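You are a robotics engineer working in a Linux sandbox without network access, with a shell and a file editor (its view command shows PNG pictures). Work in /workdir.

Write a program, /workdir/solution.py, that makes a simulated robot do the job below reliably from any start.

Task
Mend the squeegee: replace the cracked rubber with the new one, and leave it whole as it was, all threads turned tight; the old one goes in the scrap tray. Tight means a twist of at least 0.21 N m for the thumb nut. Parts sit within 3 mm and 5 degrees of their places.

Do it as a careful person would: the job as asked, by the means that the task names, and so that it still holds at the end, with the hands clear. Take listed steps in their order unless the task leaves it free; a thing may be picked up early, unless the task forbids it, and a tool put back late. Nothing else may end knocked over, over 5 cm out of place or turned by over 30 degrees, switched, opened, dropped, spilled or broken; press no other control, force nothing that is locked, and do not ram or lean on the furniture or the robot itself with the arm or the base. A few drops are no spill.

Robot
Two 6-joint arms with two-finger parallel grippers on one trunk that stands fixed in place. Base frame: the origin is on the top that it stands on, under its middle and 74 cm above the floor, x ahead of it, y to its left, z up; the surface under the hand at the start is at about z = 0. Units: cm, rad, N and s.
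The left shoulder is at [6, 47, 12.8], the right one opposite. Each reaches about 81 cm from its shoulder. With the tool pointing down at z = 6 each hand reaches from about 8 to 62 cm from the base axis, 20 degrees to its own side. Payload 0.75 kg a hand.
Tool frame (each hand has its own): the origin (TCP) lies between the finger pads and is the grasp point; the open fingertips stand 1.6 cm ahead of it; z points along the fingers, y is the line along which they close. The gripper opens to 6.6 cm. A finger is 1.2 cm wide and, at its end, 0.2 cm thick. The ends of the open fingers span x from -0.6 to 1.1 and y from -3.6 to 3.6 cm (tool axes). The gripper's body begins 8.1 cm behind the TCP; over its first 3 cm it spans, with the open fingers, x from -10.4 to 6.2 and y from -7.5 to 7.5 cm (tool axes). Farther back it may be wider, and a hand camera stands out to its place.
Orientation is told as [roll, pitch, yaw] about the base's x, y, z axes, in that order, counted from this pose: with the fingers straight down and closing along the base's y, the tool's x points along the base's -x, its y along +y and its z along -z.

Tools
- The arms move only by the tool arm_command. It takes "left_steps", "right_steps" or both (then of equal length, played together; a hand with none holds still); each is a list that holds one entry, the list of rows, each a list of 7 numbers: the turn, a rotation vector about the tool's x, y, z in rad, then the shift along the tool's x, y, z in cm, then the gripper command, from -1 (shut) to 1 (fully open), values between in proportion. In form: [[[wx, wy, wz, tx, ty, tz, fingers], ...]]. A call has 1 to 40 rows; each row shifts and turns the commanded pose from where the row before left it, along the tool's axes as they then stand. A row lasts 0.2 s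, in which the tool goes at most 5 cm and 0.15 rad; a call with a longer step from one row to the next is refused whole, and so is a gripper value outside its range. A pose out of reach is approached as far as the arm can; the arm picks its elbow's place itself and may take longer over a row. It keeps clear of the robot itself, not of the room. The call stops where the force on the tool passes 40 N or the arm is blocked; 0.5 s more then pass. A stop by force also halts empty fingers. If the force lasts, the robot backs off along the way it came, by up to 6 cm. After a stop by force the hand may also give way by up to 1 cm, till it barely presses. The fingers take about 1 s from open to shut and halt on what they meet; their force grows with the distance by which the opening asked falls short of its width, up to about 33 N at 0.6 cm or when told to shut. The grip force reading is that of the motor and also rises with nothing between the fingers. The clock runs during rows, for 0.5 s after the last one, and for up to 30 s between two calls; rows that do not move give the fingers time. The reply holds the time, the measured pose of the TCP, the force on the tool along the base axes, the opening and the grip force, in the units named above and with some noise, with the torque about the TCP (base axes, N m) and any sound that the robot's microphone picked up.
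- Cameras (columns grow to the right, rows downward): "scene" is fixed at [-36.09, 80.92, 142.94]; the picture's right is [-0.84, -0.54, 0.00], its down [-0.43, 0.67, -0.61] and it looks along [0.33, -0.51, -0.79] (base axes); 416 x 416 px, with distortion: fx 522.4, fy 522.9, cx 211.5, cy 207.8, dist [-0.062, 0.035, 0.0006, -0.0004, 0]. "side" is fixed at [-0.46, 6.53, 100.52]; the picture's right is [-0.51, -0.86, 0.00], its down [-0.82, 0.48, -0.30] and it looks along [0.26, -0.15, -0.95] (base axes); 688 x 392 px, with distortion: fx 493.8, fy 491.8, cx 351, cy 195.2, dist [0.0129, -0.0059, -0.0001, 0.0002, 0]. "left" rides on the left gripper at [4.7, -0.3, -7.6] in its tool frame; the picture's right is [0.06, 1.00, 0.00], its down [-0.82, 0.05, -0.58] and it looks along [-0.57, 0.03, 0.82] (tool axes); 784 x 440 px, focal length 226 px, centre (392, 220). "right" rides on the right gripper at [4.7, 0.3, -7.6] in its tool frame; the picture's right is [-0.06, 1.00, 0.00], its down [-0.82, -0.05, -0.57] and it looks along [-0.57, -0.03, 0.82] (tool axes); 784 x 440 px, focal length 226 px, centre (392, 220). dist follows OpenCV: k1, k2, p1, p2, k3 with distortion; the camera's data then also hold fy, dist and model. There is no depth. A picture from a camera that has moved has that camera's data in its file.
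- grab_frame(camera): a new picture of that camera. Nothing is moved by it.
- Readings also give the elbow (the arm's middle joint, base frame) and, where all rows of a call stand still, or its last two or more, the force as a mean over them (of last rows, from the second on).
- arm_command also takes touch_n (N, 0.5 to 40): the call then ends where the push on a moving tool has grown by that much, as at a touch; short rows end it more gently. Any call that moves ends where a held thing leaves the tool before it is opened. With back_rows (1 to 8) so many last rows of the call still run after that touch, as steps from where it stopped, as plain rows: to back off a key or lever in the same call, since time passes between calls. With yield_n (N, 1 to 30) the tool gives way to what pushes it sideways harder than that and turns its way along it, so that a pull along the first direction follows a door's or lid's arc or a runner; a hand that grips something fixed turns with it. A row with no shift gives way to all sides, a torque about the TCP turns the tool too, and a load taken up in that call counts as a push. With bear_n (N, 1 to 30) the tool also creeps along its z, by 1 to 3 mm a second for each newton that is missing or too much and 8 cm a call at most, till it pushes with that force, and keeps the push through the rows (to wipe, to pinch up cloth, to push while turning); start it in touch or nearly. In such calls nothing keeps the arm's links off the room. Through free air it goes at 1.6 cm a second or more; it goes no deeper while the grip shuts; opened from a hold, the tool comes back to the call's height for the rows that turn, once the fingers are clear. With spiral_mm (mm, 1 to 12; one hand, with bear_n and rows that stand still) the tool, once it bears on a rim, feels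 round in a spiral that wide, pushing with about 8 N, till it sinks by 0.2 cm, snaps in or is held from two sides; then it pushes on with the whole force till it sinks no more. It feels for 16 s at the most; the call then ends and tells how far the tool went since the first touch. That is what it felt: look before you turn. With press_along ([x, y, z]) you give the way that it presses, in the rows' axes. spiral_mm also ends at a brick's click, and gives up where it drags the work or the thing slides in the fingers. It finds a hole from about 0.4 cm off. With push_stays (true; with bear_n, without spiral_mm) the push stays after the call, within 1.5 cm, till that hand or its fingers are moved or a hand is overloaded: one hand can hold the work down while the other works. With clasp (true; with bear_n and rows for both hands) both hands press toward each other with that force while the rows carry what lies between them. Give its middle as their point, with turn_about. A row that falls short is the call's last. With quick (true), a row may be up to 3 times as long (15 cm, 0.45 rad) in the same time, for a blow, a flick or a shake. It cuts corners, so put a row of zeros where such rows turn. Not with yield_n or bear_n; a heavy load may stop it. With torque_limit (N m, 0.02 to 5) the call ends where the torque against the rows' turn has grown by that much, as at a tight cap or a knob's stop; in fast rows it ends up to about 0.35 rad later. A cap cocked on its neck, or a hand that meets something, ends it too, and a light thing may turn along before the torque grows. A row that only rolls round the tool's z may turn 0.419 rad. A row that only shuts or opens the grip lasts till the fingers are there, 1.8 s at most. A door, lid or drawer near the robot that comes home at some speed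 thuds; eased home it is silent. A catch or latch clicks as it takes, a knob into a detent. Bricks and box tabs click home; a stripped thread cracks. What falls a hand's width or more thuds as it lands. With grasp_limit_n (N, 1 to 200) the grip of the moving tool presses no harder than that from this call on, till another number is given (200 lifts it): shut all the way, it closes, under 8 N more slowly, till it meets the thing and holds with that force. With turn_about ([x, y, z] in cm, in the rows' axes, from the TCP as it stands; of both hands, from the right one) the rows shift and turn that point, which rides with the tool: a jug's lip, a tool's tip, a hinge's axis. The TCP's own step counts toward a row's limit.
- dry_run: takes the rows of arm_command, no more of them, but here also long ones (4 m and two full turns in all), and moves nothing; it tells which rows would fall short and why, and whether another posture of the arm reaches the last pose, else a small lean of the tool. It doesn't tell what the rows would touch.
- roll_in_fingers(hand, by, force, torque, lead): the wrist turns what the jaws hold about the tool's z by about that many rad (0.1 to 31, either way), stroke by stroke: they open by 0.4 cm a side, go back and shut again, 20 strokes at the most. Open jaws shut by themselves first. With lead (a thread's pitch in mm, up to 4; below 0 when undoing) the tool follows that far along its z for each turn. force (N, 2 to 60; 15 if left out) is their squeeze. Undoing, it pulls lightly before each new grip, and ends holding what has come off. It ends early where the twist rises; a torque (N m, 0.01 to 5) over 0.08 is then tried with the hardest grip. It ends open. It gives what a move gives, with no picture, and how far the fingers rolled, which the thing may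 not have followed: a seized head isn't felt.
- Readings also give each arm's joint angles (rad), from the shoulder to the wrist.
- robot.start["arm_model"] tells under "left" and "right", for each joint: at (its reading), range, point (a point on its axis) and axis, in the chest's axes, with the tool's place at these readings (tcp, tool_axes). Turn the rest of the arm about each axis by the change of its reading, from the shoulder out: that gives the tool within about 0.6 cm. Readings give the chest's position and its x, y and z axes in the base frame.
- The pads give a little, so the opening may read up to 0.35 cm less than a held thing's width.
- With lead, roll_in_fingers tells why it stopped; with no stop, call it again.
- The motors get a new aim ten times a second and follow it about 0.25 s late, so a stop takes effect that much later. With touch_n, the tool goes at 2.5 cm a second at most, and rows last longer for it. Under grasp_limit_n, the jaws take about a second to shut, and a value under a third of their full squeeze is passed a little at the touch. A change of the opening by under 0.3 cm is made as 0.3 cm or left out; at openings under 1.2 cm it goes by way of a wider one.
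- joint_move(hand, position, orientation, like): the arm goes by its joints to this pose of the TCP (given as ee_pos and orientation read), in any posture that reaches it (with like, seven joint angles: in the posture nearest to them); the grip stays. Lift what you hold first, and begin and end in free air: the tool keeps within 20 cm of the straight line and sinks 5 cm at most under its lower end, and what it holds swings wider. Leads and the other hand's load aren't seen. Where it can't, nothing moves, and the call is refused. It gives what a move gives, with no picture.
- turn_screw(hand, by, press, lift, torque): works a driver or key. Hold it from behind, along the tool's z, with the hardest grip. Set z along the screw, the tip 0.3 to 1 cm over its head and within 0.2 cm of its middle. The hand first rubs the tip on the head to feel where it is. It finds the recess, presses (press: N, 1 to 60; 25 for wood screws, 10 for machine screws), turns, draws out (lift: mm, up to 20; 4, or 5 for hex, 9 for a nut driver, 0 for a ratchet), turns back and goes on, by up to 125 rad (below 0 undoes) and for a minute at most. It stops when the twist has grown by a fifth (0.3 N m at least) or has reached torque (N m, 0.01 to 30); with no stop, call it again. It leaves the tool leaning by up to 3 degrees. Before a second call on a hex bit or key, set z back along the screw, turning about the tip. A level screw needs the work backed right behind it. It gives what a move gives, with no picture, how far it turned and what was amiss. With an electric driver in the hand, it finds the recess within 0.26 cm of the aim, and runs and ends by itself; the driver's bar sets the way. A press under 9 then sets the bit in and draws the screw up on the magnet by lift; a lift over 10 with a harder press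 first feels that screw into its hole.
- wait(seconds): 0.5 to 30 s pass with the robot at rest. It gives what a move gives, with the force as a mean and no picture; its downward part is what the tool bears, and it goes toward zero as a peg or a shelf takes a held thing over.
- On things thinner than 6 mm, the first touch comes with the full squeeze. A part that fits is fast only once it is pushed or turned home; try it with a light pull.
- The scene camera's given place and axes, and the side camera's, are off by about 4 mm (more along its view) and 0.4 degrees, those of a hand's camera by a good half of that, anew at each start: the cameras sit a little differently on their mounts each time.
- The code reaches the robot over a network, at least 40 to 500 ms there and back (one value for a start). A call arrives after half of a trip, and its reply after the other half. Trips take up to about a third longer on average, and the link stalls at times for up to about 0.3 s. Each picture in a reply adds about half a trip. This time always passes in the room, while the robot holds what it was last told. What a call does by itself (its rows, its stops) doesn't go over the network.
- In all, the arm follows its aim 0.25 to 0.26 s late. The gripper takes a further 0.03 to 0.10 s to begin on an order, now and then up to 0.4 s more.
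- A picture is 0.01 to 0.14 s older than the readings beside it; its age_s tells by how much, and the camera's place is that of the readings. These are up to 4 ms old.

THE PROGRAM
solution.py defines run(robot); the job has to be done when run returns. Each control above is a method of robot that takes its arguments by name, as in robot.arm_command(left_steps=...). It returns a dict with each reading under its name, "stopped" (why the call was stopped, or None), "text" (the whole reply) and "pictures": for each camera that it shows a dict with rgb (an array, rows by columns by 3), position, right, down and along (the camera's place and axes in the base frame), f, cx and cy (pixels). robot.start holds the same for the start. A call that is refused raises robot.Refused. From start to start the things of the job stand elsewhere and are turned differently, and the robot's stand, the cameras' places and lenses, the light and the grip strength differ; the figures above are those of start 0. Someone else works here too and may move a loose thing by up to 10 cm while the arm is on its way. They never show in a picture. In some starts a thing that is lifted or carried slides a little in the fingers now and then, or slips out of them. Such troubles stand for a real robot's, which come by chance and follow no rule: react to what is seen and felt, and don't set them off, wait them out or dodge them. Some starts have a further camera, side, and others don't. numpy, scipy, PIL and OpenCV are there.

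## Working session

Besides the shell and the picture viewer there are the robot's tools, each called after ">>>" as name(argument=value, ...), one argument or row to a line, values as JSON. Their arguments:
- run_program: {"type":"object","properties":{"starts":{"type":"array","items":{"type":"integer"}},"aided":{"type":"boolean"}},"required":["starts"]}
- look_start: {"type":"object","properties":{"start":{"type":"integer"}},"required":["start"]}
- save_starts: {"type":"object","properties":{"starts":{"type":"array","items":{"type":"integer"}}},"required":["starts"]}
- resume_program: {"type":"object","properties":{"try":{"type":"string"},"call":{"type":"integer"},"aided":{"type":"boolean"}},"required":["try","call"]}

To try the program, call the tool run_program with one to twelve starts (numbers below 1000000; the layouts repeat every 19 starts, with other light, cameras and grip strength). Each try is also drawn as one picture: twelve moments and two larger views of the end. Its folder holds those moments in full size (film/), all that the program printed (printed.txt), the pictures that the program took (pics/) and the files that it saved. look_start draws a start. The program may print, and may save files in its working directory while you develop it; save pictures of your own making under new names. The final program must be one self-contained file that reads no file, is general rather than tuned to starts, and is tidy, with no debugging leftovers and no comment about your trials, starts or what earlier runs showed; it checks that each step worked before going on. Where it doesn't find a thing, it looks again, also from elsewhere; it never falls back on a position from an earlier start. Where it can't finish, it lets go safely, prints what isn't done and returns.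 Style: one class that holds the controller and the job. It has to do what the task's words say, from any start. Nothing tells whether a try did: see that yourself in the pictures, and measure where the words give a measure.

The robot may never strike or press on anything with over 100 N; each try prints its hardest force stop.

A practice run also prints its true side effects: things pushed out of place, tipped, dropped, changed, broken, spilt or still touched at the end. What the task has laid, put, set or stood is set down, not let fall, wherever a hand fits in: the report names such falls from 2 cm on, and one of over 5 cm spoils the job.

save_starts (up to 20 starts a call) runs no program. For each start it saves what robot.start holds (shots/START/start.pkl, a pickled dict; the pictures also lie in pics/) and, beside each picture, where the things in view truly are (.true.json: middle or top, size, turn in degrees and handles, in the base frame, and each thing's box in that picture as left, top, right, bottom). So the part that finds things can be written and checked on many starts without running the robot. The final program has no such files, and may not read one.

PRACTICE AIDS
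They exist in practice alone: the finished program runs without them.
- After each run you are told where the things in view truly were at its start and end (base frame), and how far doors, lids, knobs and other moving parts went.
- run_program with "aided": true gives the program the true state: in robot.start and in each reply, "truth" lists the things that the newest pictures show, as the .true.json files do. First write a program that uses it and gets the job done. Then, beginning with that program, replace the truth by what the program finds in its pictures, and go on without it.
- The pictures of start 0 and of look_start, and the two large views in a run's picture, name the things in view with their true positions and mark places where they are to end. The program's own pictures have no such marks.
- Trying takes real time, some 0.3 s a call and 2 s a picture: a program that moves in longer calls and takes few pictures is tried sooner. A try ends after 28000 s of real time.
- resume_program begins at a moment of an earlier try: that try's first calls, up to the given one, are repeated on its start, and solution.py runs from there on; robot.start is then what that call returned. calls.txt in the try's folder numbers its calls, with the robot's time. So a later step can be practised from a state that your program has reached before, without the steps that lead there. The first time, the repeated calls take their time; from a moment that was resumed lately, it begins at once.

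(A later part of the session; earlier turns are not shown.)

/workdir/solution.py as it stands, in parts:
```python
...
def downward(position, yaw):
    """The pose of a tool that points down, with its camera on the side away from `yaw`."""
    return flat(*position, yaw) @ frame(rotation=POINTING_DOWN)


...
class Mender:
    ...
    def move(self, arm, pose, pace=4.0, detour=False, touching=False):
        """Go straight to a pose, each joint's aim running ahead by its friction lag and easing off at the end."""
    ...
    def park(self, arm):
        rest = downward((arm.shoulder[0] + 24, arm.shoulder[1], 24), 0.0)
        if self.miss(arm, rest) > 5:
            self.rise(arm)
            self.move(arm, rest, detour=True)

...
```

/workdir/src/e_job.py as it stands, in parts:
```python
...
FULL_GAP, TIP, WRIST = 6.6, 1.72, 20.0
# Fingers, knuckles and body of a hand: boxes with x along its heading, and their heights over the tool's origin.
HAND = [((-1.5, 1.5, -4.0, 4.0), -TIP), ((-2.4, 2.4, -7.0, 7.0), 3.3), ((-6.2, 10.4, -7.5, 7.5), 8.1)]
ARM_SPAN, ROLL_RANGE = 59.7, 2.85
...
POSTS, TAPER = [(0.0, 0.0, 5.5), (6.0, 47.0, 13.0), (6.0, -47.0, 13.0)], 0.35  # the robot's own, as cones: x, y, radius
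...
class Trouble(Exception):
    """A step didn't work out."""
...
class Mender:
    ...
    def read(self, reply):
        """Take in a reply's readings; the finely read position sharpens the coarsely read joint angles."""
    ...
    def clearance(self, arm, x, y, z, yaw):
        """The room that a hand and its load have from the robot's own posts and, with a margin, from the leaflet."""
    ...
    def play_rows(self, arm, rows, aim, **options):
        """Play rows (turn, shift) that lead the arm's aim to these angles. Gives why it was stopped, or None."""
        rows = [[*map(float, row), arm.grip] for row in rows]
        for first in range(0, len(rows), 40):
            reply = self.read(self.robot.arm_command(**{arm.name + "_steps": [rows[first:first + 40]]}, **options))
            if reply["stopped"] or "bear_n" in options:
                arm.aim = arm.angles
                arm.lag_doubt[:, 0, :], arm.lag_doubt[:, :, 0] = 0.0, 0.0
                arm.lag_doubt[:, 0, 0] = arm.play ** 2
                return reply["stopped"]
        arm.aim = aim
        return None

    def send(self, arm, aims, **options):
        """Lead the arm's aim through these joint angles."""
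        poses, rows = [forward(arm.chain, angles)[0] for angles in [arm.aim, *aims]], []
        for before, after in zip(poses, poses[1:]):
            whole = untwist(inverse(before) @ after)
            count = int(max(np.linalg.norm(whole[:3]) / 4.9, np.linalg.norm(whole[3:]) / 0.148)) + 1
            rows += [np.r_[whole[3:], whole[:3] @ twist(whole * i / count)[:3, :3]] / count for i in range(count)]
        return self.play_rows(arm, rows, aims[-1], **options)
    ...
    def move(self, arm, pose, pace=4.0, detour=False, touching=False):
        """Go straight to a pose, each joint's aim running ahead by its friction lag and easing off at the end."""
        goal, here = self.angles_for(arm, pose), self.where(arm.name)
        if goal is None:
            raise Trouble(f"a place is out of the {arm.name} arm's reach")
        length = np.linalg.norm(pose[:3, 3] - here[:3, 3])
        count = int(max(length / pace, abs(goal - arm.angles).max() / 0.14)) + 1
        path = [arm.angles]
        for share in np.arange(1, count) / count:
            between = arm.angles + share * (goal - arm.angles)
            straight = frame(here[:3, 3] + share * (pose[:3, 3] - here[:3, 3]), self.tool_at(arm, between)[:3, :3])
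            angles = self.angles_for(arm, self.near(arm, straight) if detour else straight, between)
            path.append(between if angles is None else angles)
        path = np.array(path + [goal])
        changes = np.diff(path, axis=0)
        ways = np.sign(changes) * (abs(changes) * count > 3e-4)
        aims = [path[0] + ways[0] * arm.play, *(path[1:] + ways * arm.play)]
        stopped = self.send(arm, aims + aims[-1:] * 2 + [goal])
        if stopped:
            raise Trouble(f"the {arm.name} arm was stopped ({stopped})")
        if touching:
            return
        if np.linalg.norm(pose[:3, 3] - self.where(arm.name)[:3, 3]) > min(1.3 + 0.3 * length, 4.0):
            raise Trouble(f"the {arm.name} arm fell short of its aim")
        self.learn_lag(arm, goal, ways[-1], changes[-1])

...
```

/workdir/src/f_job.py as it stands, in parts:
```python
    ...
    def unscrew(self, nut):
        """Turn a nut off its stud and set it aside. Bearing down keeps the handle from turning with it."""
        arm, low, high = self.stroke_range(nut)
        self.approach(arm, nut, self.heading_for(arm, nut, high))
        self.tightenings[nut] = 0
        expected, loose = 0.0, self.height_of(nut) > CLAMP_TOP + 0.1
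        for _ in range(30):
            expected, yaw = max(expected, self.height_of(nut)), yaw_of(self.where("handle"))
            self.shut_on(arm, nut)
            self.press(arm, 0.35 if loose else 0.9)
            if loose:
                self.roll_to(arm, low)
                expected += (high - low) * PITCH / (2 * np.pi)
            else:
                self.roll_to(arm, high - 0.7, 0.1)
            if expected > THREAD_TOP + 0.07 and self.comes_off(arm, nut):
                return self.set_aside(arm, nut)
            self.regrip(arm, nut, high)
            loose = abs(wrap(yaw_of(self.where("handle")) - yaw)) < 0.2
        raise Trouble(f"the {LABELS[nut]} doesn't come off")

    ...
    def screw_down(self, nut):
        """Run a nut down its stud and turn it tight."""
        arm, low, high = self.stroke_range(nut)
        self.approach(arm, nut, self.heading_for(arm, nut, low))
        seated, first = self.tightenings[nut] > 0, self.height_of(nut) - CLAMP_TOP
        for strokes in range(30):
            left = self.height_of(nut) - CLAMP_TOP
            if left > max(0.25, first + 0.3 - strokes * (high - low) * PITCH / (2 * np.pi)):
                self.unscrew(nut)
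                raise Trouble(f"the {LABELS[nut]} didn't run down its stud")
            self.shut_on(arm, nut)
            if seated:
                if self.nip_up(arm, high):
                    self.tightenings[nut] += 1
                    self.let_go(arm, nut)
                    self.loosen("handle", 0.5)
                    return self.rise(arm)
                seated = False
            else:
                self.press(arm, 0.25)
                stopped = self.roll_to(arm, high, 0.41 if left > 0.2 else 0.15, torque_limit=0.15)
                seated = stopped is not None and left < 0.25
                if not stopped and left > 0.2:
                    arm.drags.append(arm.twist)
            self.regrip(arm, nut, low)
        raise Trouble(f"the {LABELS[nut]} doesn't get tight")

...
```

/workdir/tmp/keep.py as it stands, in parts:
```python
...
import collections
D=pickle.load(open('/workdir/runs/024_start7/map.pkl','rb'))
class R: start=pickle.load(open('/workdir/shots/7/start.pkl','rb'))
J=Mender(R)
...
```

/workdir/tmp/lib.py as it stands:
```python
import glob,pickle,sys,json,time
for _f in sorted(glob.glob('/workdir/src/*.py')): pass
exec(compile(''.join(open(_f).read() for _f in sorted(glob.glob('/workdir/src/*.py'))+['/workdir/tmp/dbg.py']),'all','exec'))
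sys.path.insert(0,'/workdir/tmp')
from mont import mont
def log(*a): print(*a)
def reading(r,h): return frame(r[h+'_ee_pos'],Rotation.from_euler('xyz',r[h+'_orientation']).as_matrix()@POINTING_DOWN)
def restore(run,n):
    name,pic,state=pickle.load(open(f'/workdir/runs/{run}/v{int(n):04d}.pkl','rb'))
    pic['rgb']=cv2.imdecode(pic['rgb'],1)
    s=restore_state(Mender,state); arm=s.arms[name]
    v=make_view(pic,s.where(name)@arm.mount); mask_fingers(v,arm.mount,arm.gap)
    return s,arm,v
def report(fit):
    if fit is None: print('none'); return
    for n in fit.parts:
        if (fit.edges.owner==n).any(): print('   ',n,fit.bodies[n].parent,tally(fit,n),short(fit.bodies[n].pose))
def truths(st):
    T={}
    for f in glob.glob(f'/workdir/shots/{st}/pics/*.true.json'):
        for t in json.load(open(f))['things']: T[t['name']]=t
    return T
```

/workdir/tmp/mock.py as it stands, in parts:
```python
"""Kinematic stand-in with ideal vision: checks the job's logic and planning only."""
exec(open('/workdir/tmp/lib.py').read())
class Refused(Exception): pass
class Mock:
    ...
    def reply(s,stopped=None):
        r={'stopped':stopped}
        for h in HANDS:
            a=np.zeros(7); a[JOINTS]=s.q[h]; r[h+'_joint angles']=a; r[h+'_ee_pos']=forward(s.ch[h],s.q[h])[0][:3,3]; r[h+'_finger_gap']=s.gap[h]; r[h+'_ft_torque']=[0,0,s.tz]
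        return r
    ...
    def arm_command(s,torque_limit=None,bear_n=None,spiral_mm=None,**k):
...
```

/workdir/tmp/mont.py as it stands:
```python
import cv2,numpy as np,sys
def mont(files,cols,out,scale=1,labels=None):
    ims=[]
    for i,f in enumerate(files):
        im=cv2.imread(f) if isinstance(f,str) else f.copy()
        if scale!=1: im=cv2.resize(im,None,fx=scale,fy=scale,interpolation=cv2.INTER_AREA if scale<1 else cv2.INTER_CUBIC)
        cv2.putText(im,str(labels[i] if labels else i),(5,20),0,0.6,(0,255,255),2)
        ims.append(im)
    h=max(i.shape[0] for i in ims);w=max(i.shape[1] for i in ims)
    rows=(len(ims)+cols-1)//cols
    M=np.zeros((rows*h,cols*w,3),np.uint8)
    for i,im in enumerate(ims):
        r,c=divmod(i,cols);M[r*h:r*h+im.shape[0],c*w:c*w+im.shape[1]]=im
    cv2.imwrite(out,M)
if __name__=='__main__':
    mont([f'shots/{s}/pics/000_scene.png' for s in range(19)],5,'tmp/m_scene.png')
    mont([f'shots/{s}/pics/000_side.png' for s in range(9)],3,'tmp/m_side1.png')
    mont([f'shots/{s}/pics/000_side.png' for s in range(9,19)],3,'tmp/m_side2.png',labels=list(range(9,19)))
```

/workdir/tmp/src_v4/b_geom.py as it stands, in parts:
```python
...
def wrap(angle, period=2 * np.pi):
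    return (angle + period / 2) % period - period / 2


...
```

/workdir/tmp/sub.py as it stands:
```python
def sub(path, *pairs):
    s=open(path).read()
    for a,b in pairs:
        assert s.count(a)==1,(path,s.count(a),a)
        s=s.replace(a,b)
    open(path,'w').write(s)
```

```bash
cd /workdir; cat > tmp/keep2.py <<'E'
exec(open('/workdir/tmp/lib.py').read())
import collections
D=pickle.load(open('/workdir/runs/024_start7/map.pkl','rb'))
class R: start=pickle.load(open('/workdir/shots/7/start.pkl','rb'))
J=Mender(R)
def rep():
  g=collections.defaultdict(list)
  for p,name,x,y,z,yaw,b,why,sh in D:
    if z>9: continue
    g[p,int(abs(round(np.degrees(wrap(yaw-b))/30))*30)].append(J.clearance(J.arms[name],x,y,z,yaw))
  for p in (0,2): print(p,' '.join(f'{k[1]}:[{min(v):+.1f},{max(v):+.1f}]' for k,v in sorted(g.items()) if k[0]==p))
rep()
for H,r in (([((-1.5, 1.5, -4.0, 4.0), -TIP), ((-2.0, 2.0, -7.0, 7.0), 3.3), ((-5.5, 10.2, -2.0, 2.0), 8.1)],12.7),
 ([((-1.0, 1.0, -4.0, 4.0), -TIP), ((-1.5, 1.5, -7.0, 7.0), 3.3), ((-5.5, 10.2, -1.5, 1.5), 8.1)],12.7),
 ([((-1.0, 1.0, -4.0, 4.0), -TIP), ((-1.5, 1.5, -7.0, 7.0), 3.3), ((-6.2, 10.4, -1.5, 1.5), 8.1)],12.8)):
  HAND[:]=H; POSTS[1]=(6,47,r); POSTS[2]=(6,-47,r); print(H,r); rep()
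for st in (10,5,12,7):
    T=truths(st); print(st,{k:np.round(v.get('centre',v.get('top')),1).tolist() for k,v in T.items() if 'nut' in k}, [round(np.hypot(v.get('centre',v.get('top'))[0]-6,abs(v.get('centre',v.get('top'))[1])-47),1) for k,v in T.items() if 'nut' in k])
E
python tmp/keep2.py
```

```text
0 0:[-0.8,+0.2] 30:[-2.6,-0.8] 60:[-1.9,-0.6] 90:[-1.2,-0.4] 120:[-2.8,-0.6] 150:[-5.9,-2.4] 180:[-0.9,+0.0]
2 0:[-2.6,-1.3] 30:[-2.8,-1.3] 60:[-2.4,-0.5] 90:[-1.6,-0.2] 120:[-2.7,-1.2] 150:[-7.1,-5.6]
[((-1.5, 1.5, -4.0, 4.0), -1.72), ((-2.0, 2.0, -7.0, 7.0), 3.3), ((-5.5, 10.2, -2.0, 2.0), 8.1)] 12.7
0 0:[-0.1,+0.9] 30:[-1.3,+0.2] 60:[-1.1,+0.3] 90:[-1.2,-0.4] 120:[-1.1,+0.4] 150:[-1.1,+1.5] 180:[-0.7,+0.3]
2 0:[-1.6,-0.3] 30:[-0.9,+0.9] 60:[-1.3,+0.6] 90:[-1.3,+0.1] 120:[-1.5,+0.4] 150:[-3.1,-1.8]
[((-1.0, 1.0, -4.0, 4.0), -1.72), ((-1.5, 1.5, -7.0, 7.0), 3.3), ((-5.5, 10.2, -1.5, 1.5), 8.1)] 12.7
0 0:[-0.1,+0.9] 30:[-0.8,+0.7] 60:[-0.7,+0.7] 90:[-1.2,-0.4] 120:[-0.7,+0.9] 150:[-0.6,+2.0] 180:[-0.6,+0.8]
2 0:[-1.6,-0.3] 30:[-0.4,+1.4] 60:[-1.0,+0.9] 90:[-1.3,+0.1] 120:[-1.2,+0.7] 150:[-2.7,-1.3]
[((-1.0, 1.0, -4.0, 4.0), -1.72), ((-1.5, 1.5, -7.0, 7.0), 3.3), ((-6.2, 10.4, -1.5, 1.5), 8.1)] 12.8
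0 0:[-0.8,+0.2] 30:[-1.0,+0.7] 60:[-0.7,+0.7] 90:[-1.2,-0.4] 120:[-0.7,+0.9] 150:[-0.6,+2.0] 180:[-0.8,+0.8]
2 0:[-2.4,-1.1] 30:[-0.5,+1.3] 60:[-1.1,+0.8] 90:[-1.4,+0.0] 120:[-1.3,+0.6] 150:[-2.8,-1.5]
10 {'thumb nut': [16.0, -32.8, 3.3]} [np.float64(17.4)]
5 {'thumb nut': [11.1, -27.6, 3.3]} [np.float64(20.1)]
12 {'thumb nut': [30.1, -21.9, 3.3]} [np.float64(34.8)]
7 {'thumb nut': [10.7, -8.3, 3.3]} [np.float64(39.0)]
```

```bash
cd /workdir; sed -i 's/^for H,r in .*/for H,r in (([((-1.5, 1.5, -4.0, 4.0), -TIP), ((-2.4, 2.4, -7.0, 7.0), 3.3), ((-5.8, 10.4, -3.5, 3.5), 8.1)],12.8),/' tmp/keep2.py; python tmp/keep2.py | sed -n 3,5p
cat > tmp/probe2.py <<'E'

def run(robot):
    m=Mender(robot)
    for a in m.arms.values(): m.park(a)
    arm=m.arms['right']
    def go(row,n,tag):
        r=robot.arm_command(right_steps=[[[*map(float,row),1.0]]*n+[[0,0,0,0,0,0,1.0]]*3]); m.read(r)
        print(tag,r['right_ee_pos'],r['right_orientation'],r['right_joint angles'][6],r['stopped'],[l for l in r['text'].split('\n') if not l.startswith(('time','left','right','chest'))])
    c=arm.shoulder[:2]; b=0.3; u=np.array([np.cos(b),np.sin(b)])
    m.move(arm,downward((*(c+17*u),9),b)); go([0]*6,1,'start')
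    go([0,0,0,1,0,0],10,'in 10'); go([0]*6,1,'still'); go([0,0,0,-1,0,0],10,'out 10')
    arm.aim=arm.angles
    m.move(arm,downward((*(c+13.8*u),9),b)); go([0]*6,1,'start')
    go([0,0,.3,0,0,0],5,'roll 1.5'); go([0,0,.3,0,0,0],3,'roll .9'); go([0,0,-.3,0,0,0],8,'back 2.4')
    arm.aim=arm.angles
    m.move(arm,downward((*(c+52*u),14),b)); go([0]*6,1,'start')
    go([0,0,0,-1,0,0],12,'out 12'); go([0,0,0,1,0,0],12,'in 12')
E
cat src/*.py tmp/probe2.py > solution.py
```

```text
[((-1.5, 1.5, -4.0, 4.0), -1.72), ((-2.4, 2.4, -7.0, 7.0), 3.3), ((-5.8, 10.4, -3.5, 3.5), 8.1)] 12.8
0 0:[-0.4,+0.6] 30:[-2.0,+0.2] 60:[-1.4,+0.2] 90:[-1.2,-0.4] 120:[-1.5,+0.2] 150:[-2.5,+1.4] 180:[-0.9,+0.0]
2 0:[-2.0,-0.7] 30:[-1.4,+0.5] 60:[-1.7,+0.2] 90:[-1.4,+0.0] 120:[-1.9,+0.0] 150:[-4.6,-3.2]
```

>>> run_program(
  starts=[7],
  aided=true,
)

```text
start 7: the program ran to its end; ended at 39 s after 16 calls; force stops 1, the hardest at 44 N; side effects: none; picture: runs/025_start7/film.png
truly, at the start (base frame, cm): squeegee handle middle [14.8, -4.0, 2.2], turned -101.0 degrees; new rubber middle [16.3, -24.1, 0.5], turned -29.0 degrees; clamp strip middle [11.7, -3.4, 2.2], turned -101.0 degrees; thumb nut middle [12.6, 1.5, 3.3], turned -101.0 degrees; thumb nut middle [10.7, -8.3, 3.3], turned -101.0 degrees; cracked rubber middle [10.3, -3.1, 1.4], turned -101.0 degrees; scrap top [22.1, 22.0, 0.4], turned -76.0 degrees; squeegee leaflet middle [49.3, -7.2, 13.3], turned -89.0 degrees; scrap tray middle [22.1, 22.0, 1.3], turned -76.0 degrees
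truly, at the end (base frame, cm): squeegee handle middle [14.8, -4.0, 2.2], turned -101.0 degrees; new rubber middle [16.3, -24.1, 0.5], turned -29.0 degrees; clamp strip middle [11.7, -3.4, 2.2], turned -101.0 degrees; thumb nut middle [12.6, 1.5, 3.3], turned -101.0 degrees; thumb nut middle [10.7, -8.3, 3.3], turned -101.0 degrees; cracked rubber middle [10.3, -3.1, 1.4], turned -101.0 degrees; scrap top [22.1, 22.0, 0.4], turned -76.0 degrees; squeegee leaflet middle [53.2, -5.9, 13.3], turned -79.0 degrees; scrap tray middle [22.1, 22.0, 1.3], turned -76.0 degrees
start [22.45, -42.01, 9.15] [0.0, 0.002, 0.3] -0.007 None []
in 10 [18.02, -43.64, 9.33] [0.0, -0.007, 0.302] -0.028 None []
still [17.97, -43.65, 9.29] [0.0, -0.007, 0.3] -0.028 None []
out 10 [26.89, -40.9, 9.23] [0.0, 0.0, 0.3] -0.017 None []
start [19.58, -42.7, 9.07] [0.0, -0.007, 0.3] 0.007 None []
roll 1.5 [19.57, -42.66, 9.08] [0.003, -0.005, -0.578] 0.888 None []
roll .9 [19.57, -42.63, 9.1] [0.003, -0.005, -0.578] 0.888 None []
back 2.4 [19.57, -42.62, 9.09] [-0.007, -0.003, 0.92] -0.602 None []
start [55.6, -31.92, 13.54] [0.003, 0.019, 0.299] -0.005 None []
out 12 [55.78, -31.49, 14.1] [0.003, 0.032, 0.271] 0.028 stopped in row 3 (right hand): the force on the tool passed its limit at 44 N (the readings are from after the stop); the commanded pose is now the measured one ['stops so far: 1, the hardest at 44 N', 'stopped in row 3 (right hand): the force on the tool passed its limit at 44 N (the readings are from after the stop); the commanded pose is now the measured one']
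in 12 [44.71, -35.04, 13.77] [0.005, 0.035, 0.288] 0.007 None ['stops so far: 1, the hardest at 44 N']
```

```bash
cd /workdir; ls runs | tr '\n' ' '; grep -A14 "== nip_up" runs/017_start*/log.txt 2>/dev/null | grep -E "^runs.*#|nip_up" | sed 's/pos.*q6/q6/' | cut -c1-120 | head -40
```

```text
002_start0 003_start0 003_start12 003_start16 003_start2 003_start5 003_start9 004_start0 004_start12 005_start0 006_start0 006_start12 007_start0 008_start0 009_start0 010_start0 011_start0 011_start12 011_start14 011_start3 011_start7 011_start9 012_start0 012_start12 012_start13 012_start9 013_start0 013_start12 013_start9 014_start0 014_start9 015_start0 015_start9 016_start0 016_start3 016_start9 017_start20 017_start21 017_start25 017_start26 017_start27 017_start29 017_start31 017_start33 017_start34 017_start35 017_start36 017_start37 018_start31 019_start31 020_start25 024_start7 025_start7 runs/017_start20/log.txt:== nip_up left 2.85 @448
runs/017_start20/log.txt-#449 t=703.7 l 3  q6 2.88 F [0.7, -1.4, 19.6] Tz -0.13 gap 2.5 32.9   
runs/017_start20/log.txt-#450 t=704.7 l 2  q6 2.84 F [-1.8, 1.0, 17.9] Tz -0.01 gap 2.5 33.0   
runs/017_start20/log.txt-#451 t=705.7 l 2  q6 2.789 F [-2.1, 3.7, 16.0] Tz 0.01 gap 2.5 33.2   
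runs/017_start20/log.txt-#452 t=706.7 l 2  q6 2.747 F [-2.1, 5.7, 14.0] Tz 0.15 gap 2.5 33.4   
runs/017_start20/log.txt-#453 t=707.7 l 2  q6 2.686 F [0.9, -0.9, 18.2] Tz 0.02 gap 2.5 33.0   
runs/017_start20/log.txt-#454 t=708.7 l 2  q6 2.651 F [0.2, 4.3, 16.2] Tz 0.14 gap 2.5 33.5   
runs/017_start20/log.txt-#455 t=709.7 l 2  q6 2.606 F [-0.2, 3.4, 15.9] Tz 0.17 gap 2.5 33.1   
runs/017_start20/log.txt-#456 t=710.7 l 2  q6 2.553 F [0.1, 2.2, 15.8] Tz 0.16 gap 2.5 33.2   
runs/017_start20/log.txt-#457 t=711.7 l 2  q6 2.517 F [-0.2, 2.8, 14.7] Tz 0.34 gap 2.5 33.2   
runs/017_start20/log.txt-#458 t=712.7 l 2  q6 2.464 F [-0.8, 4.4, 14.4] Tz 0.31 gap 2.5 32.8   
runs/017_start20/log.txt-#459 t=713.7 l 2  q6 2.423 F [-0.3, 1.1, 13.5] Tz 0.43 gap 2.5 33.1   
runs/017_start20/log.txt-#460 t=714.7 l 2  q6 2.428 F [2.1, -1.8, 3.7] Tz -0.19 gap 2.5 32.9   
runs/017_start20/log.txt-#461 t=716.1 l 3  q6 2.445 F [2.3, -1.7, 0.1] Tz 0.04 gap 3.9 0.1   
runs/017_start20/log.txt:== nip_up left 2.85 @559
runs/017_start20/log.txt-#560 t=876.3 l 3  q6 2.85 F [-1.3, 3.3, 10.7] Tz 0.01 gap 2.67 32.7   
runs/017_start20/log.txt-#561 t=877.3 l 2  q6 2.815 F [-1.2, 4.1, 9.3] Tz 0.03 gap 2.67 32.8   
runs/017_start20/log.txt-#562 t=878.3 l 2  q6 2.763 F [2.2, -1.4, 12.2] Tz 0.1 gap 2.67 33.1   
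runs/017_start20/log.txt-#563 t=879.3 l 2  q6 2.716 F [-0.8, 5.7, 8.3] Tz 0.09 gap 2.67 32.7   
runs/017_start20/log.txt-#564 t=880.3 l 2  q6 2.665 F [0.2, 0.8, 10.4] Tz 0.12 gap 2.67 32.7   
runs/017_start20/log.txt-#565 t=881.3 l 2  q6 2.618 F [2.2, -0.2, 10.1] Tz 0.14 gap 2.67 33.2   
runs/017_start20/log.txt-#566 t=882.3 l 2  q6 2.569 F [-1.8, 4.6, 9.4] Tz 0.26 gap 2.67 33.4   
runs/017_start20/log.txt-#567 t=883.3 l 2  q6 2.519 F [-1.4, 5.6, 6.5] Tz 0.17 gap 2.65 33.1   
runs/017_start20/log.txt-#568 t=884.3 l 2  q6 2.464 F [-2.5, 6.4, 7.7] Tz 0.14 gap 2.62 33.0   
runs/017_start20/log.txt-#569 t=885.3 l 2  q6 2.41 F [-1.8, 6.9, 7.3] Tz 0.03 gap 2.58 32.3   
runs/017_start20/log.txt-#570 t=886.3 l 2  q6 2.358 F [-4.1, 7.3, 6.7] Tz 0.05 gap 2.52 33.2   
runs/017_start20/log.txt-#571 t=887.3 l 2  q6 2.318 F [-2.0, 7.7, 7.2] Tz 0.17 gap 2.5 32.8   
runs/017_start20/log.txt-#572 t=888.3 l 2  q6 2.279 F [-3.2, 8.0, 7.3] Tz 0.31 gap 2.5 33.7   
runs/017_start20/log.txt-#573 t=889.3 l 2  q6 2.236 F [0.4, 0.2, 7.8] Tz 0.4 gap 2.5 33.0   
runs/017_start20/log.txt:== nip_up left 2.85 @588
runs/017_start20/log.txt-#589 t=911.1 l 3  q6 2.845 F [-0.7, 3.8, 16.3] Tz 0.01 gap 2.7 33.1   
runs/017_start20/log.txt-#590 t=912.1 l 2  q6 2.82 F [-1.0, 3.2, 15.5] Tz 0.22 gap 2.7 32.7   
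runs/017_start20/log.txt-#591 t=913.1 l 2  q6 2.768 F [-0.8, 2.9, 15.2] Tz 0.21 gap 2.67 33.2   
runs/017_start20/log.txt-#592 t=914.1 l 2  q6 2.71 F [0.8, -0.5, 14.9] Tz 0.12 gap 2.67 33.2   
runs/017_start20/log.txt-#593 t=915.1 l 2  q6 2.646 F [0.8, -1.4, 13.6] Tz -0.08 gap 2.62 32.7   
runs/017_start20/log.txt-#594 t=916.1 l 2  q6 2.601 F [-1.7, 3.4, 10.2] Tz 0.01 gap 2.6 32.8   
runs/017_start20/log.txt-#595 t=917.1 l 2  q6 2.545 F [-0.3, 1.8, 9.1] Tz 0.01 gap 2.55 32.2   
runs/017_start20/log.txt-#596 t=918.1 l 2  q6 2.501 F [-3.5, 3.7, 7.2] Tz 0.17 gap 2.52 32.8   
runs/017_start20/log.txt-#597 t=919.2 l 2  q6 2.461 F [-0.8, -0.9, 11.7] Tz 0.18 gap 2.5 32.5   
runs/017_start20/log.txt-#598 t=920.2 l 2  q6 2.419 F [-2.4, 4.1, 8.3] Tz 0.37 gap 2.5 32.7   
```

```bash
cd /workdir; cat > tmp/e.py <<'E'
exec(open('tmp/sub.py').read())
sub('src/e_job.py',
('((-6.2, 10.4, -7.5, 7.5), 8.1)]','((-6.2, 10.4, -3.5, 3.5), 8.1)]'),
('''            if reply["stopped"] or "bear_n" in options:
                arm.aim = arm.angles
                arm.lag_doubt[:, 0, :], arm.lag_doubt[:, :, 0] = 0.0, 0.0
                arm.lag_doubt[:, 0, 0] = arm.play ** 2
                return reply["stopped"]
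        arm.aim = aim
        return None
''','''            if reply["stopped"] or "bear_n" in options:
                self.halted(arm)
                return reply["stopped"]
        arm.aim = aim
        if abs(aim - arm.angles).max() > 0.12:
            self.halted(arm)
        return None

    @staticmethod
    def halted(arm):
        """An arm that is stopped, or kept off the robot itself, aims at where it has got to."""
        arm.aim = arm.angles
        arm.lag_doubt[:, 0, :], arm.lag_doubt[:, :, 0] = 0.0, 0.0
        arm.lag_doubt[:, 0, 0] = arm.play ** 2
'''),
('''4.0):
            raise Trouble(f"the {arm.name} arm fell short''','''4.0):
            self.halted(arm)
            raise Trouble(f"the {arm.name} arm fell short'''))
sub('src/f_job.py',
('''        for _ in range(30):
            expected, yaw''','''        for _ in range(15 + int(60 / (high - low))):
            expected, yaw'''),
('''        for strokes in range(30):''','''        for strokes in range(15 + int(60 / (high - low))):'''))
E
python tmp/e.py; tmp/mk.sh d; OMP_NUM_THREADS=1 python tmp/mock.py
```

```text
The squeegee is mended.
0 t 850 calls 392 nut0:r nut1:r strip:r old:l new:r strip:r nut0:r nut0:r nut1:r nut1:r  0 LEAF 6.1 left [32.0, 22.0, 1.0]
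The squeegee is mended.
3 t 893 calls 409 nut0:r nut1:r strip:r old:r* old:l new:r strip:r nut0:r nut0:r nut1:r nut1:r  0 LEAF 4.0 right [31.0, -6.0, 3.0]
The squeegee is mended.
1 t 868 calls 396 nut0:l nut1:r strip:r old:l new:r strip:r nut0:l nut0:l nut1:r nut1:r  0 LEAF 9.2 right [37.0, -7.0, 3.0]
The squeegee is mended.
4 t 900 calls 401 nut0:l nut1:r strip:l old:l new:r strip:l nut0:l nut0:l nut1:r nut1:r  0 LEAF 4.9 right [35.0, -2.0, 3.0]
The squeegee is mended.
2 t 875 calls 409 nut0:r nut1:r strip:r old:r* old:l new:r strip:r nut0:r nut0:r nut1:r(8) nut1:r  0 LEAF 4.5 right [41.0, -2.0, 3.0]
The squeegee is mended.
5 t 859 calls 391 nut0:r nut1:r strip:r old:r new:r strip:r nut0:r nut0:r nut1:r nut1:r  0 LEAF 10.6 right [32.0, -24.0, 3.0]
The squeegee is mended.
6 t 844 calls 392 nut0:r nut1:r strip:r old:l new:r strip:r nut0:r nut0:r nut1:r nut1:r  0 LEAF 7.6 right [28.0, -16.0, -0.0]
The squeegee is mended.
9 t 843 calls 392 nut0:r nut1:r strip:r old:l3(7) new:r strip:r nut0:r nut0:r nut1:r nut1:r  0 LEAF 7.2 right [40.0, -5.0, 3.0]
The squeegee is mended.
7 t 863 calls 393 nut0:r nut1:r strip:r old:l(14) new:r(14) strip:r nut0:r nut0:r nut1:r nut1:r  0 LEAF 7.1 right [28.0, -38.0, 1.0]
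The squeegee is mended.
10 t 1108 calls 581 nut0:r nut1:r[-0.9,1.0] strip:r old:r* old:l new:r strip:r nut0:r nut0:r nut1:r nut1:r[-1.1,1.1] ('post', np.float64(-1.5), [15.0, -28.0]) 115 LEAF 6.6 right [50.0, -36.0, 9.0]
The squeegee is mended.
8 t 835 calls 392 nut0:r nut1:r strip:r old:l new:l strip:r nut0:r nut0:r nut1:r nut1:r  0 LEAF 2.7 left [42.0, 5.0, 1.0]
The squeegee is mended.
11 t 861 calls 392 nut0:l nut1:l strip:l old:l new:r strip:l nut0:l nut0:l nut1:l nut1:l  0 LEAF 3.4 left [34.0, 22.0, 10.0]
The squeegee is mended.
12 t 867 calls 406 nut0:r nut1:r strip:r old:r* old:l new:r6(19) strip:r nut0:r nut0:r nut1:r nut1:r  0 LEAF 5.0 right [40.0, -31.0, 3.0]
The squeegee is mended.
15 t 861 calls 406 nut0:l nut1:l strip:l old:l new:r* new:l strip:l nut0:l nut0:l nut1:l nut1:l ('joint', [0.98, 0.83, 0.28, 0.0, 2.04, 0.98]) 1 LEAF 3.1 left [35.0, 20.0, -0.0]
The squeegee is mended.
13 t 835 calls 392 nut0:r nut1:r strip:r old:r3(6) new:r strip:r nut0:r nut0:r nut1:r nut1:r  0 LEAF 4.5 right [38.0, -6.0, 3.0]
The squeegee is mended.
16 t 894 calls 400 nut0:l nut1:r strip:r old:l new:r strip:r nut0:l nut0:l nut1:r nut1:r  0 LEAF 1.3 right [51.0, -15.0, 9.0]
The squeegee is mended.
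14 t 842 calls 392 nut0:l nut1:l strip:l old:l(5) new:r strip:l nut0:l nut0:l nut1:l nut1:l  0 LEAF 8.7 left [36.0, 21.0, 22.0]
The squeegee is mended.
17 t 837 calls 392 nut0:r nut1:r strip:r old:l new:r strip:r nut0:r nut0:r nut1:r nut1:r  0 LEAF 2.8 right [26.0, -20.0, -0.0]
The squeegee is mended.
18 t 864 calls 406 nut0:r nut1:r strip:r old:r* old:l new:r strip:r nut0:r nut0:r nut1:r nut1:r  0 LEAF 2.8 right [34.0, -35.0, 13.0]
```

>>> run_program(
  starts=[107,105,102,109,101,116,111,118,100,106,108,110],
  aided=true,
)

```text
start 107: the program ran to its end; ended at 1031 s after 653 calls; force stops 0; side effects: none; picture: runs/026_start107/film.png
truly, at the start (base frame, cm): squeegee handle middle [35.6, -19.6, 2.2], turned -125.0 degrees; new rubber middle [22.5, -41.4, 0.5], turned -58.0 degrees; clamp strip middle [32.9, -17.8, 2.2], turned -125.0 degrees; thumb nut middle [35.8, -13.7, 3.3], turned -125.0 degrees; thumb nut middle [30.1, -21.9, 3.3], turned -125.0 degrees; cracked rubber middle [31.8, -17.0, 1.4], turned -125.0 degrees; scrap top [29.3, 21.7, 0.4], turned -102.0 degrees; scrap tray middle [29.3, 21.7, 1.3], turned -102.0 degrees; squeegee leaflet middle [61.6, -18.9, 13.3], turned -82.0 degrees; lid middle [67.0, 79.0, 8.1], turned -80.0 degrees
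truly, at the end (base frame, cm): squeegee handle middle [36.6, -21.3, 2.2], turned -129.0 degrees; new rubber middle [33.0, -18.4, 1.3], turned -129.0 degrees; clamp strip middle [34.1, -19.3, 2.2], turned -129.0 degrees; thumb nut middle [37.2, -15.3, 3.3], turned 147.0 degrees; thumb nut middle [30.9, -23.1, 3.3], turned 163.0 degrees; cracked rubber middle [29.3, 21.6, 0.9], turned -102.0 degrees; scrap top [29.3, 21.7, 0.4], turned -102.0 degrees; scrap tray middle [29.3, 21.7, 1.3], turned -102.0 degrees; squeegee leaflet middle [61.6, -18.9, 13.3], turned -82.0 degrees
Trouble: the squeegee doesn't show where it should be.
The squeegee is mended.

start 105: the program ran to its end; ended at 1307 s after 724 calls; force stops 0; side effects: none; picture: runs/026_start105/film.png
truly, at the start (base frame, cm): squeegee handle middle [19.6, -28.0, 2.2], turned -94.0 degrees; new rubber middle [54.4, -36.1, 0.5], turned -172.0 degrees; clamp strip middle [16.4, -27.8, 2.2], turned -94.0 degrees; thumb nut middle [16.7, -22.8, 3.3], turned -94.0 degrees; thumb nut middle [16.0, -32.8, 3.3], turned -94.0 degrees; cracked rubber middle [15.0, -27.7, 1.4], turned -94.0 degrees; scrap top [31.4, 17.5, 0.4], turned -100.0 degrees; scrap tray middle [31.4, 17.5, 1.3], turned -100.0 degrees
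truly, at the end (base frame, cm): squeegee handle middle [21.0, -26.6, 2.2], turned -95.0 degrees; new rubber middle [16.4, -26.4, 1.3], turned -94.0 degrees; clamp strip middle [17.9, -26.3, 2.2], turned -95.0 degrees; thumb nut middle [18.2, -21.4, 3.3], turned -68.0 degrees; thumb nut middle [17.4, -31.4, 3.3], turned -6.0 degrees; cracked rubber middle [31.4, 17.7, 0.9], turned -100.0 degrees; scrap top [31.4, 17.5, 0.4], turned -100.0 degrees; scrap tray middle [31.4, 17.5, 1.3], turned -100.0 degrees
Trouble: the squeegee isn't where it was.
Trouble: the clamp strip doesn't show where it should be.
Trouble: the clamp strip has been moved.
Trouble: the squeegee doesn't show where it should be.
Trouble: the new rubber doesn't show where it should be.
The squeegee is mended.

start 102: the program ran to its end; ended at 924 s after 587 calls; force stops 0; side effects: none; picture: runs/026_start102/film.png
truly, at the start (base frame, cm): squeegee handle middle [14.8, -4.0, 2.2], turned -101.0 degrees; new rubber middle [16.3, -24.1, 0.5], turned -29.0 degrees; clamp strip middle [11.7, -3.4, 2.2], turned -101.0 degrees; thumb nut middle [12.6, 1.5, 3.3], turned -101.0 degrees; thumb nut middle [10.7, -8.3, 3.3], turned -101.0 degrees; cracked rubber middle [10.3, -3.1, 1.4], turned -101.0 degrees; scrap top [22.1, 22.0, 0.4], turned -76.0 degrees; squeegee leaflet middle [49.3, -7.2, 13.3], turned -89.0 degrees; scrap tray middle [22.1, 22.0, 1.3], turned -76.0 degrees
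truly, at the end (base frame, cm): squeegee handle middle [15.7, -3.7, 2.2], turned -109.0 degrees; new rubber middle [11.3, -2.2, 1.3], turned -109.0 degrees; clamp strip middle [12.6, -2.6, 2.2], turned -109.0 degrees; thumb nut middle [14.3, 2.1, 3.3], turned -106.0 degrees; thumb nut middle [10.9, -7.3, 3.3], turned -35.0 degrees; cracked rubber middle [21.9, 22.0, 0.9], turned -76.0 degrees; scrap top [22.1, 22.0, 0.4], turned -76.0 degrees; scrap tray middle [22.1, 22.0, 1.3], turned -76.0 degrees
Trouble: the right arm was stopped (stopped in row 9 (right hand): the held thing left the tool; the commanded pose is now the measured one).
The squeegee is mended.

start 109: the program ran to its end; ended at 1102 s after 666 calls; force stops 0; side effects: none; picture: runs/026_start109/film.png
truly, at the start (base frame, cm): squeegee handle middle [16.1, 5.0, 2.2], turned -68.0 degrees; new rubber middle [29.3, -34.0, 0.5], turned 52.0 degrees; clamp strip middle [13.1, 3.8, 2.2], turned -68.0 degrees; thumb nut middle [11.2, 8.5, 3.3], turned -68.0 degrees; thumb nut middle [15.0, -0.8, 3.3], turned -68.0 degrees; cracked rubber middle [11.8, 3.3, 1.4], turned -68.0 degrees; scrap top [32.6, 30.3, 0.4], turned -101.0 degrees; squeegee leaflet middle [52.9, -7.1, 13.3], turned -80.0 degrees; scrap tray middle [32.6, 30.3, 1.3], turned -101.0 degrees
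truly, at the end (base frame, cm): squeegee handle middle [17.1, 6.4, 2.2], turned -71.0 degrees; new rubber middle [12.8, 4.8, 1.3], turned -71.0 degrees; clamp strip middle [14.1, 5.3, 2.2], turned -71.0 degrees; thumb nut middle [12.4, 10.0, 3.3], turned -65.0 degrees; thumb nut middle [15.7, 0.6, 3.3], turned -142.0 degrees; cracked rubber middle [32.4, 30.1, 0.9], turned -101.0 degrees; scrap top [32.6, 30.3, 0.4], turned -101.0 degrees; scrap tray middle [32.6, 30.3, 1.3], turned -101.0 degrees
Trouble: the squeegee isn't where it was.
Trouble: the new rubber doesn't show where it should be.
Trouble: the new rubber has been moved.
Trouble: the squeegee isn't where it was.
The squeegee is mended.

start 101: the program ran to its end; ended at 943 s after 577 calls; force stops 0; side effects: none; picture: runs/026_start101/film.png
truly, at the start (base frame, cm): squeegee handle middle [20.6, -2.9, 2.2], turned -62.0 degrees; new rubber middle [16.8, -23.1, 0.5], turned 30.0 degrees; clamp strip middle [17.7, -4.4, 2.2], turned -62.0 degrees; thumb nut middle [15.4, 0.0, 3.3], turned -62.0 degrees; thumb nut middle [20.1, -8.8, 3.3], turned -62.0 degrees; cracked rubber middle [16.5, -5.0, 1.4], turned -62.0 degrees; scrap top [16.0, 24.3, 0.4], turned -81.0 degrees; squeegee leaflet middle [50.5, 8.6, 13.3], turned -83.0 degrees; scrap tray middle [16.0, 24.3, 1.3], turned -81.0 degrees
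truly, at the end (base frame, cm): squeegee handle middle [21.9, -2.4, 2.2], turned -72.0 degrees; new rubber middle [17.6, -3.9, 1.3], turned -72.0 degrees; clamp strip middle [18.9, -3.4, 2.2], turned -72.0 degrees; thumb nut middle [17.3, 1.3, 3.3], turned -57.0 degrees; thumb nut middle [20.4, -8.2, 3.3], turned -97.0 degrees; cracked rubber middle [16.0, 24.5, 0.9], turned -81.0 degrees; scrap top [16.0, 24.3, 0.4], turned -81.0 degrees; scrap tray middle [16.0, 24.3, 1.3], turned -81.0 degrees
The squeegee is mended.

start 116: the program ran to its end; ended at 1133 s after 729 calls; force stops 0; side effects: none; picture: runs/026_start116/film.png
truly, at the start (base frame, cm): squeegee handle middle [37.0, 1.9, 2.2], turned -8.0 degrees; new rubber middle [27.0, -29.7, 0.5], turned -25.0 degrees; clamp strip middle [36.6, -1.3, 2.2], turned -8.0 degrees; thumb nut middle [31.6, -0.6, 3.3], turned -8.0 degrees; thumb nut middle [41.5, -2.0, 3.3], turned -8.0 degrees; cracked rubber middle [36.4, -2.7, 1.4], turned -8.0 degrees; scrap top [43.6, 22.4, 0.4], turned -90.0 degrees; scrap tray middle [43.6, 22.4, 1.3], turned -90.0 degrees; squeegee leaflet middle [62.9, -2.3, 13.3], turned -96.0 degrees
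truly, at the end (base frame, cm): squeegee handle middle [38.7, -2.0, 2.2], turned -27.0 degrees; new rubber middle [36.7, -6.0, 1.3], turned -27.0 degrees; clamp strip middle [37.3, -4.9, 2.2], turned -27.0 degrees; thumb nut middle [32.8, -2.6, 3.3], turned -20.0 degrees; thumb nut middle [41.7, -7.1, 3.3], turned -60.0 degrees; cracked rubber middle [43.6, 22.3, 0.9], turned -90.0 degrees; scrap top [43.6, 22.4, 0.4], turned -90.0 degrees; scrap tray middle [43.6, 22.4, 1.3], turned -90.0 degrees
Trouble: the squeegee doesn't show where it should be.
Trouble: the squeegee doesn't show where it should be.
The squeegee is mended.

start 111: the program ran to its end; ended at 1370 s after 749 calls; force stops 0; side effects: none; picture: runs/026_start111/film.png
truly, at the start (base frame, cm): squeegee handle middle [33.8, 2.5, 2.2], turned -78.0 degrees; new rubber middle [54.6, -17.1, 0.5], turned -123.0 degrees; clamp strip middle [30.6, 1.9, 2.2], turned -78.0 degrees; thumb nut middle [29.6, 6.8, 3.3], turned -78.0 degrees; thumb nut middle [31.6, -3.0, 3.3], turned -78.0 degrees; cracked rubber middle [29.2, 1.6, 1.4], turned -78.0 degrees; scrap top [28.5, 26.5, 0.4], turned -87.0 degrees; squeegee leaflet middle [57.5, 16.2, 13.3], turned -86.0 degrees; scrap tray middle [28.5, 26.5, 1.3], turned -87.0 degrees
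truly, at the end (base frame, cm): squeegee handle middle [32.4, 0.7, 2.2], turned -84.0 degrees; new rubber middle [27.8, 0.1, 1.3], turned -84.0 degrees; clamp strip middle [29.2, 0.2, 2.2], turned -84.0 degrees; thumb nut middle [28.6, 5.3, 3.3], turned -90.0 degrees; thumb nut middle [29.7, -4.7, 3.3], turned -52.0 degrees; cracked rubber middle [28.5, 26.3, 0.9], turned -87.0 degrees; scrap top [28.5, 26.4, 0.4], turned -87.0 degrees; scrap tray middle [28.5, 26.4, 1.3], turned -87.0 degrees; squeegee leaflet middle [57.5, 16.2, 13.3], turned -86.0 degrees
Trouble: a place is out of the right arm's reach.
Trouble: the squeegee doesn't show where it should be.
The squeegee is mended.

start 118: the program ran to its end; ended at 1276 s after 790 calls; force stops 0; side effects: none; picture: runs/026_start118/film.png
truly, at the start (base frame, cm): squeegee handle middle [35.1, 3.7, 2.2], turned -55.0 degrees; new rubber middle [26.5, -24.7, 0.5], turned 129.0 degrees; clamp strip middle [32.5, 1.9, 2.2], turned -55.0 degrees; thumb nut middle [29.6, 5.9, 3.3], turned -55.0 degrees; thumb nut middle [35.4, -2.2, 3.3], turned -55.0 degrees; cracked rubber middle [31.3, 1.0, 1.4], turned -55.0 degrees; scrap top [32.0, 29.3, 0.4], turned -110.0 degrees; scrap tray middle [32.0, 29.3, 1.3], turned -110.0 degrees; squeegee leaflet middle [56.8, 8.8, 13.3], turned -89.0 degrees
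truly, at the end (base frame, cm): squeegee handle middle [37.5, -0.1, 2.2], turned -98.0 degrees; new rubber middle [32.9, 0.7, 1.3], turned -98.0 degrees; clamp strip middle [34.2, 0.5, 2.2], turned -99.0 degrees; thumb nut middle [34.9, 5.4, 3.3], turned -25.0 degrees; thumb nut middle [33.6, -4.6, 3.3], turned -27.0 degrees; cracked rubber middle [31.8, 29.3, 0.9], turned -110.0 degrees; scrap top [32.0, 29.3, 0.4], turned -110.0 degrees; scrap tray middle [32.0, 29.3, 1.3], turned -110.0 degrees
Trouble: the right arm was stopped (stopped in row 15 (right hand): the held thing left the tool; the commanded pose is now the measured one).
Trouble: the right arm was stopped (stopped in row 8 (right hand): the held thing left the tool; the commanded pose is now the measured one).
Trouble: the left arm was stopped (stopped in row 12 (left hand): the held thing left the tool; the commanded pose is now the measured one).
Trouble: the left arm was stopped (stopped in row 8 (left hand): the held thing left the tool; the commanded pose is now the measured one).
Trouble: the first thumb nut doesn't show where it should be.
The squeegee is mended.

start 100: the program ran to its end; ended at 1054 s after 640 calls; force stops 0; side effects: none; picture: runs/026_start100/film.png
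truly, at the start (base frame, cm): squeegee handle middle [15.0, -23.1, 2.2], turned -98.0 degrees; new rubber middle [32.0, -24.3, 0.5], turned -47.0 degrees; clamp strip middle [11.8, -22.7, 2.2], turned -98.0 degrees; thumb nut middle [12.5, -17.7, 3.3], turned -98.0 degrees; thumb nut middle [11.1, -27.6, 3.3], turned -98.0 degrees; cracked rubber middle [10.4, -22.5, 1.4], turned -98.0 degrees; scrap top [24.2, -0.5, 0.4], turned 17.0 degrees; lid middle [62.0, 79.0, 8.1], turned -80.0 degrees; empty brown ink tub middle [62.0, 79.0, 4.1], turned -80.0 degrees
truly, at the end (base frame, cm): squeegee handle middle [14.8, -23.0, 2.2], turned -104.0 degrees; new rubber middle [10.3, -21.9, 1.3], turned -104.0 degrees; clamp strip middle [11.6, -22.3, 2.2], turned -105.0 degrees; thumb nut middle [12.8, -17.4, 3.3], turned -76.0 degrees; thumb nut middle [10.4, -27.1, 3.3], turned -67.0 degrees; cracked rubber middle [23.9, -0.6, 0.9], turned -162.0 degrees; scrap top [24.2, -0.6, 0.4], turned 17.0 degrees
Trouble: the second thumb nut doesn't show where it should be.
Trouble: the second thumb nut has been moved.
The squeegee is mended.

start 106: the program ran to its end; ended at 1033 s after 576 calls; force stops 0; side effects: none; picture: runs/026_start106/film.png
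truly, at the start (base frame, cm): squeegee handle middle [21.8, 1.4, 2.2], turned -109.0 degrees; new rubber middle [22.0, -23.3, 0.5], turned 175.0 degrees; clamp strip middle [18.7, 2.4, 2.2], turned -109.0 degrees; thumb nut middle [20.3, 7.1, 3.3], turned -109.0 degrees; thumb nut middle [17.1, -2.3, 3.3], turned -109.0 degrees; cracked rubber middle [17.4, 2.9, 1.4], turned -109.0 degrees; scrap top [26.7, 30.2, 0.4], turned -76.0 degrees; squeegee leaflet middle [49.7, -3.9, 13.3], turned -81.0 degrees; scrap tray middle [26.7, 30.2, 1.3], turned -76.0 degrees
truly, at the end (base frame, cm): squeegee handle middle [22.3, 1.1, 2.2], turned -111.0 degrees; new rubber middle [18.1, 2.9, 1.3], turned -111.0 degrees; clamp strip middle [19.4, 2.2, 2.2], turned -111.0 degrees; thumb nut middle [21.1, 7.0, 3.3], turned -123.0 degrees; thumb nut middle [17.5, -2.3, 3.3], turned -119.0 degrees; cracked rubber middle [26.6, 30.0, 0.9], turned -76.0 degrees; scrap top [26.7, 30.1, 0.4], turned -76.0 degrees; scrap tray middle [26.7, 30.1, 1.3], turned -76.0 degrees
The squeegee is mended.

start 108: the program ran to its end; ended at 949 s after 603 calls; force stops 0; side effects: none; picture: runs/026_start108/film.png
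truly, at the start (base frame, cm): squeegee handle middle [21.4, -16.3, 2.2], turned -99.0 degrees; new rubber middle [26.6, -36.1, 0.5], turned -142.0 degrees; clamp strip middle [18.1, -15.8, 2.2], turned -99.0 degrees; thumb nut middle [18.9, -10.9, 3.3], turned -99.0 degrees; thumb nut middle [17.4, -20.8, 3.3], turned -99.0 degrees; cracked rubber middle [16.8, -15.6, 1.4], turned -99.0 degrees; scrap top [22.6, 8.9, 0.4], turned -106.0 degrees; squeegee leaflet middle [54.7, -23.7, 13.3], turned -101.0 degrees; lid middle [62.0, 74.0, 8.1], turned -80.0 degrees; empty brown ink tub middle [62.0, 74.0, 4.1], turned -80.0 degrees
truly, at the end (base frame, cm): squeegee handle middle [22.5, -15.5, 2.2], turned -107.0 degrees; new rubber middle [18.2, -14.2, 1.3], turned -106.0 degrees; clamp strip middle [19.5, -14.5, 2.2], turned -106.0 degrees; thumb nut middle [20.9, -9.8, 3.3], turned -85.0 degrees; thumb nut middle [18.0, -19.4, 3.3], turned -75.0 degrees; cracked rubber middle [22.9, 9.0, 0.9], turned -106.0 degrees; scrap top [22.6, 8.9, 0.4], turned -106.0 degrees; squeegee leaflet middle [54.7, -23.7, 13.3], turned -101.0 degrees; lid middle [62.0, 74.0, 8.1], turned -80.0 degrees; scrap tray middle [22.6, 8.9, 1.3], turned -106.0 degrees
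The squeegee is mended.

start 110: the program ran to its end; ended at 901 s after 601 calls; force stops 0; side effects: none; picture: runs/026_start110/film.png
truly, at the start (base frame, cm): squeegee handle middle [26.4, 7.5, 2.2], turned -144.0 degrees; new rubber middle [26.3, -18.3, 0.5], turned 127.0 degrees; clamp strip middle [24.6, 10.1, 2.2], turned -144.0 degrees; thumb nut middle [28.6, 13.0, 3.3], turned -144.0 degrees; thumb nut middle [20.5, 7.2, 3.3], turned -144.0 degrees; cracked rubber middle [23.7, 11.2, 1.4], turned -144.0 degrees; scrap top [24.1, 34.2, 0.4], turned -106.0 degrees; squeegee leaflet middle [52.9, -5.9, 13.3], turned -92.0 degrees; scrap tray middle [24.1, 34.2, 1.3], turned -106.0 degrees
truly, at the end (base frame, cm): squeegee handle middle [26.2, 7.4, 2.2], turned -154.0 degrees; new rubber middle [24.2, 11.4, 1.3], turned -154.0 degrees; clamp strip middle [24.8, 10.2, 2.2], turned -154.0 degrees; thumb nut middle [29.3, 12.5, 3.3], turned -145.0 degrees; thumb nut middle [20.3, 8.1, 3.3], turned -114.0 degrees; cracked rubber middle [24.3, 34.1, 0.9], turned -106.0 degrees; scrap top [24.1, 34.2, 0.4], turned -106.0 degrees; scrap tray middle [24.1, 34.2, 1.3], turned -106.0 degrees
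The squeegee is mended.
```

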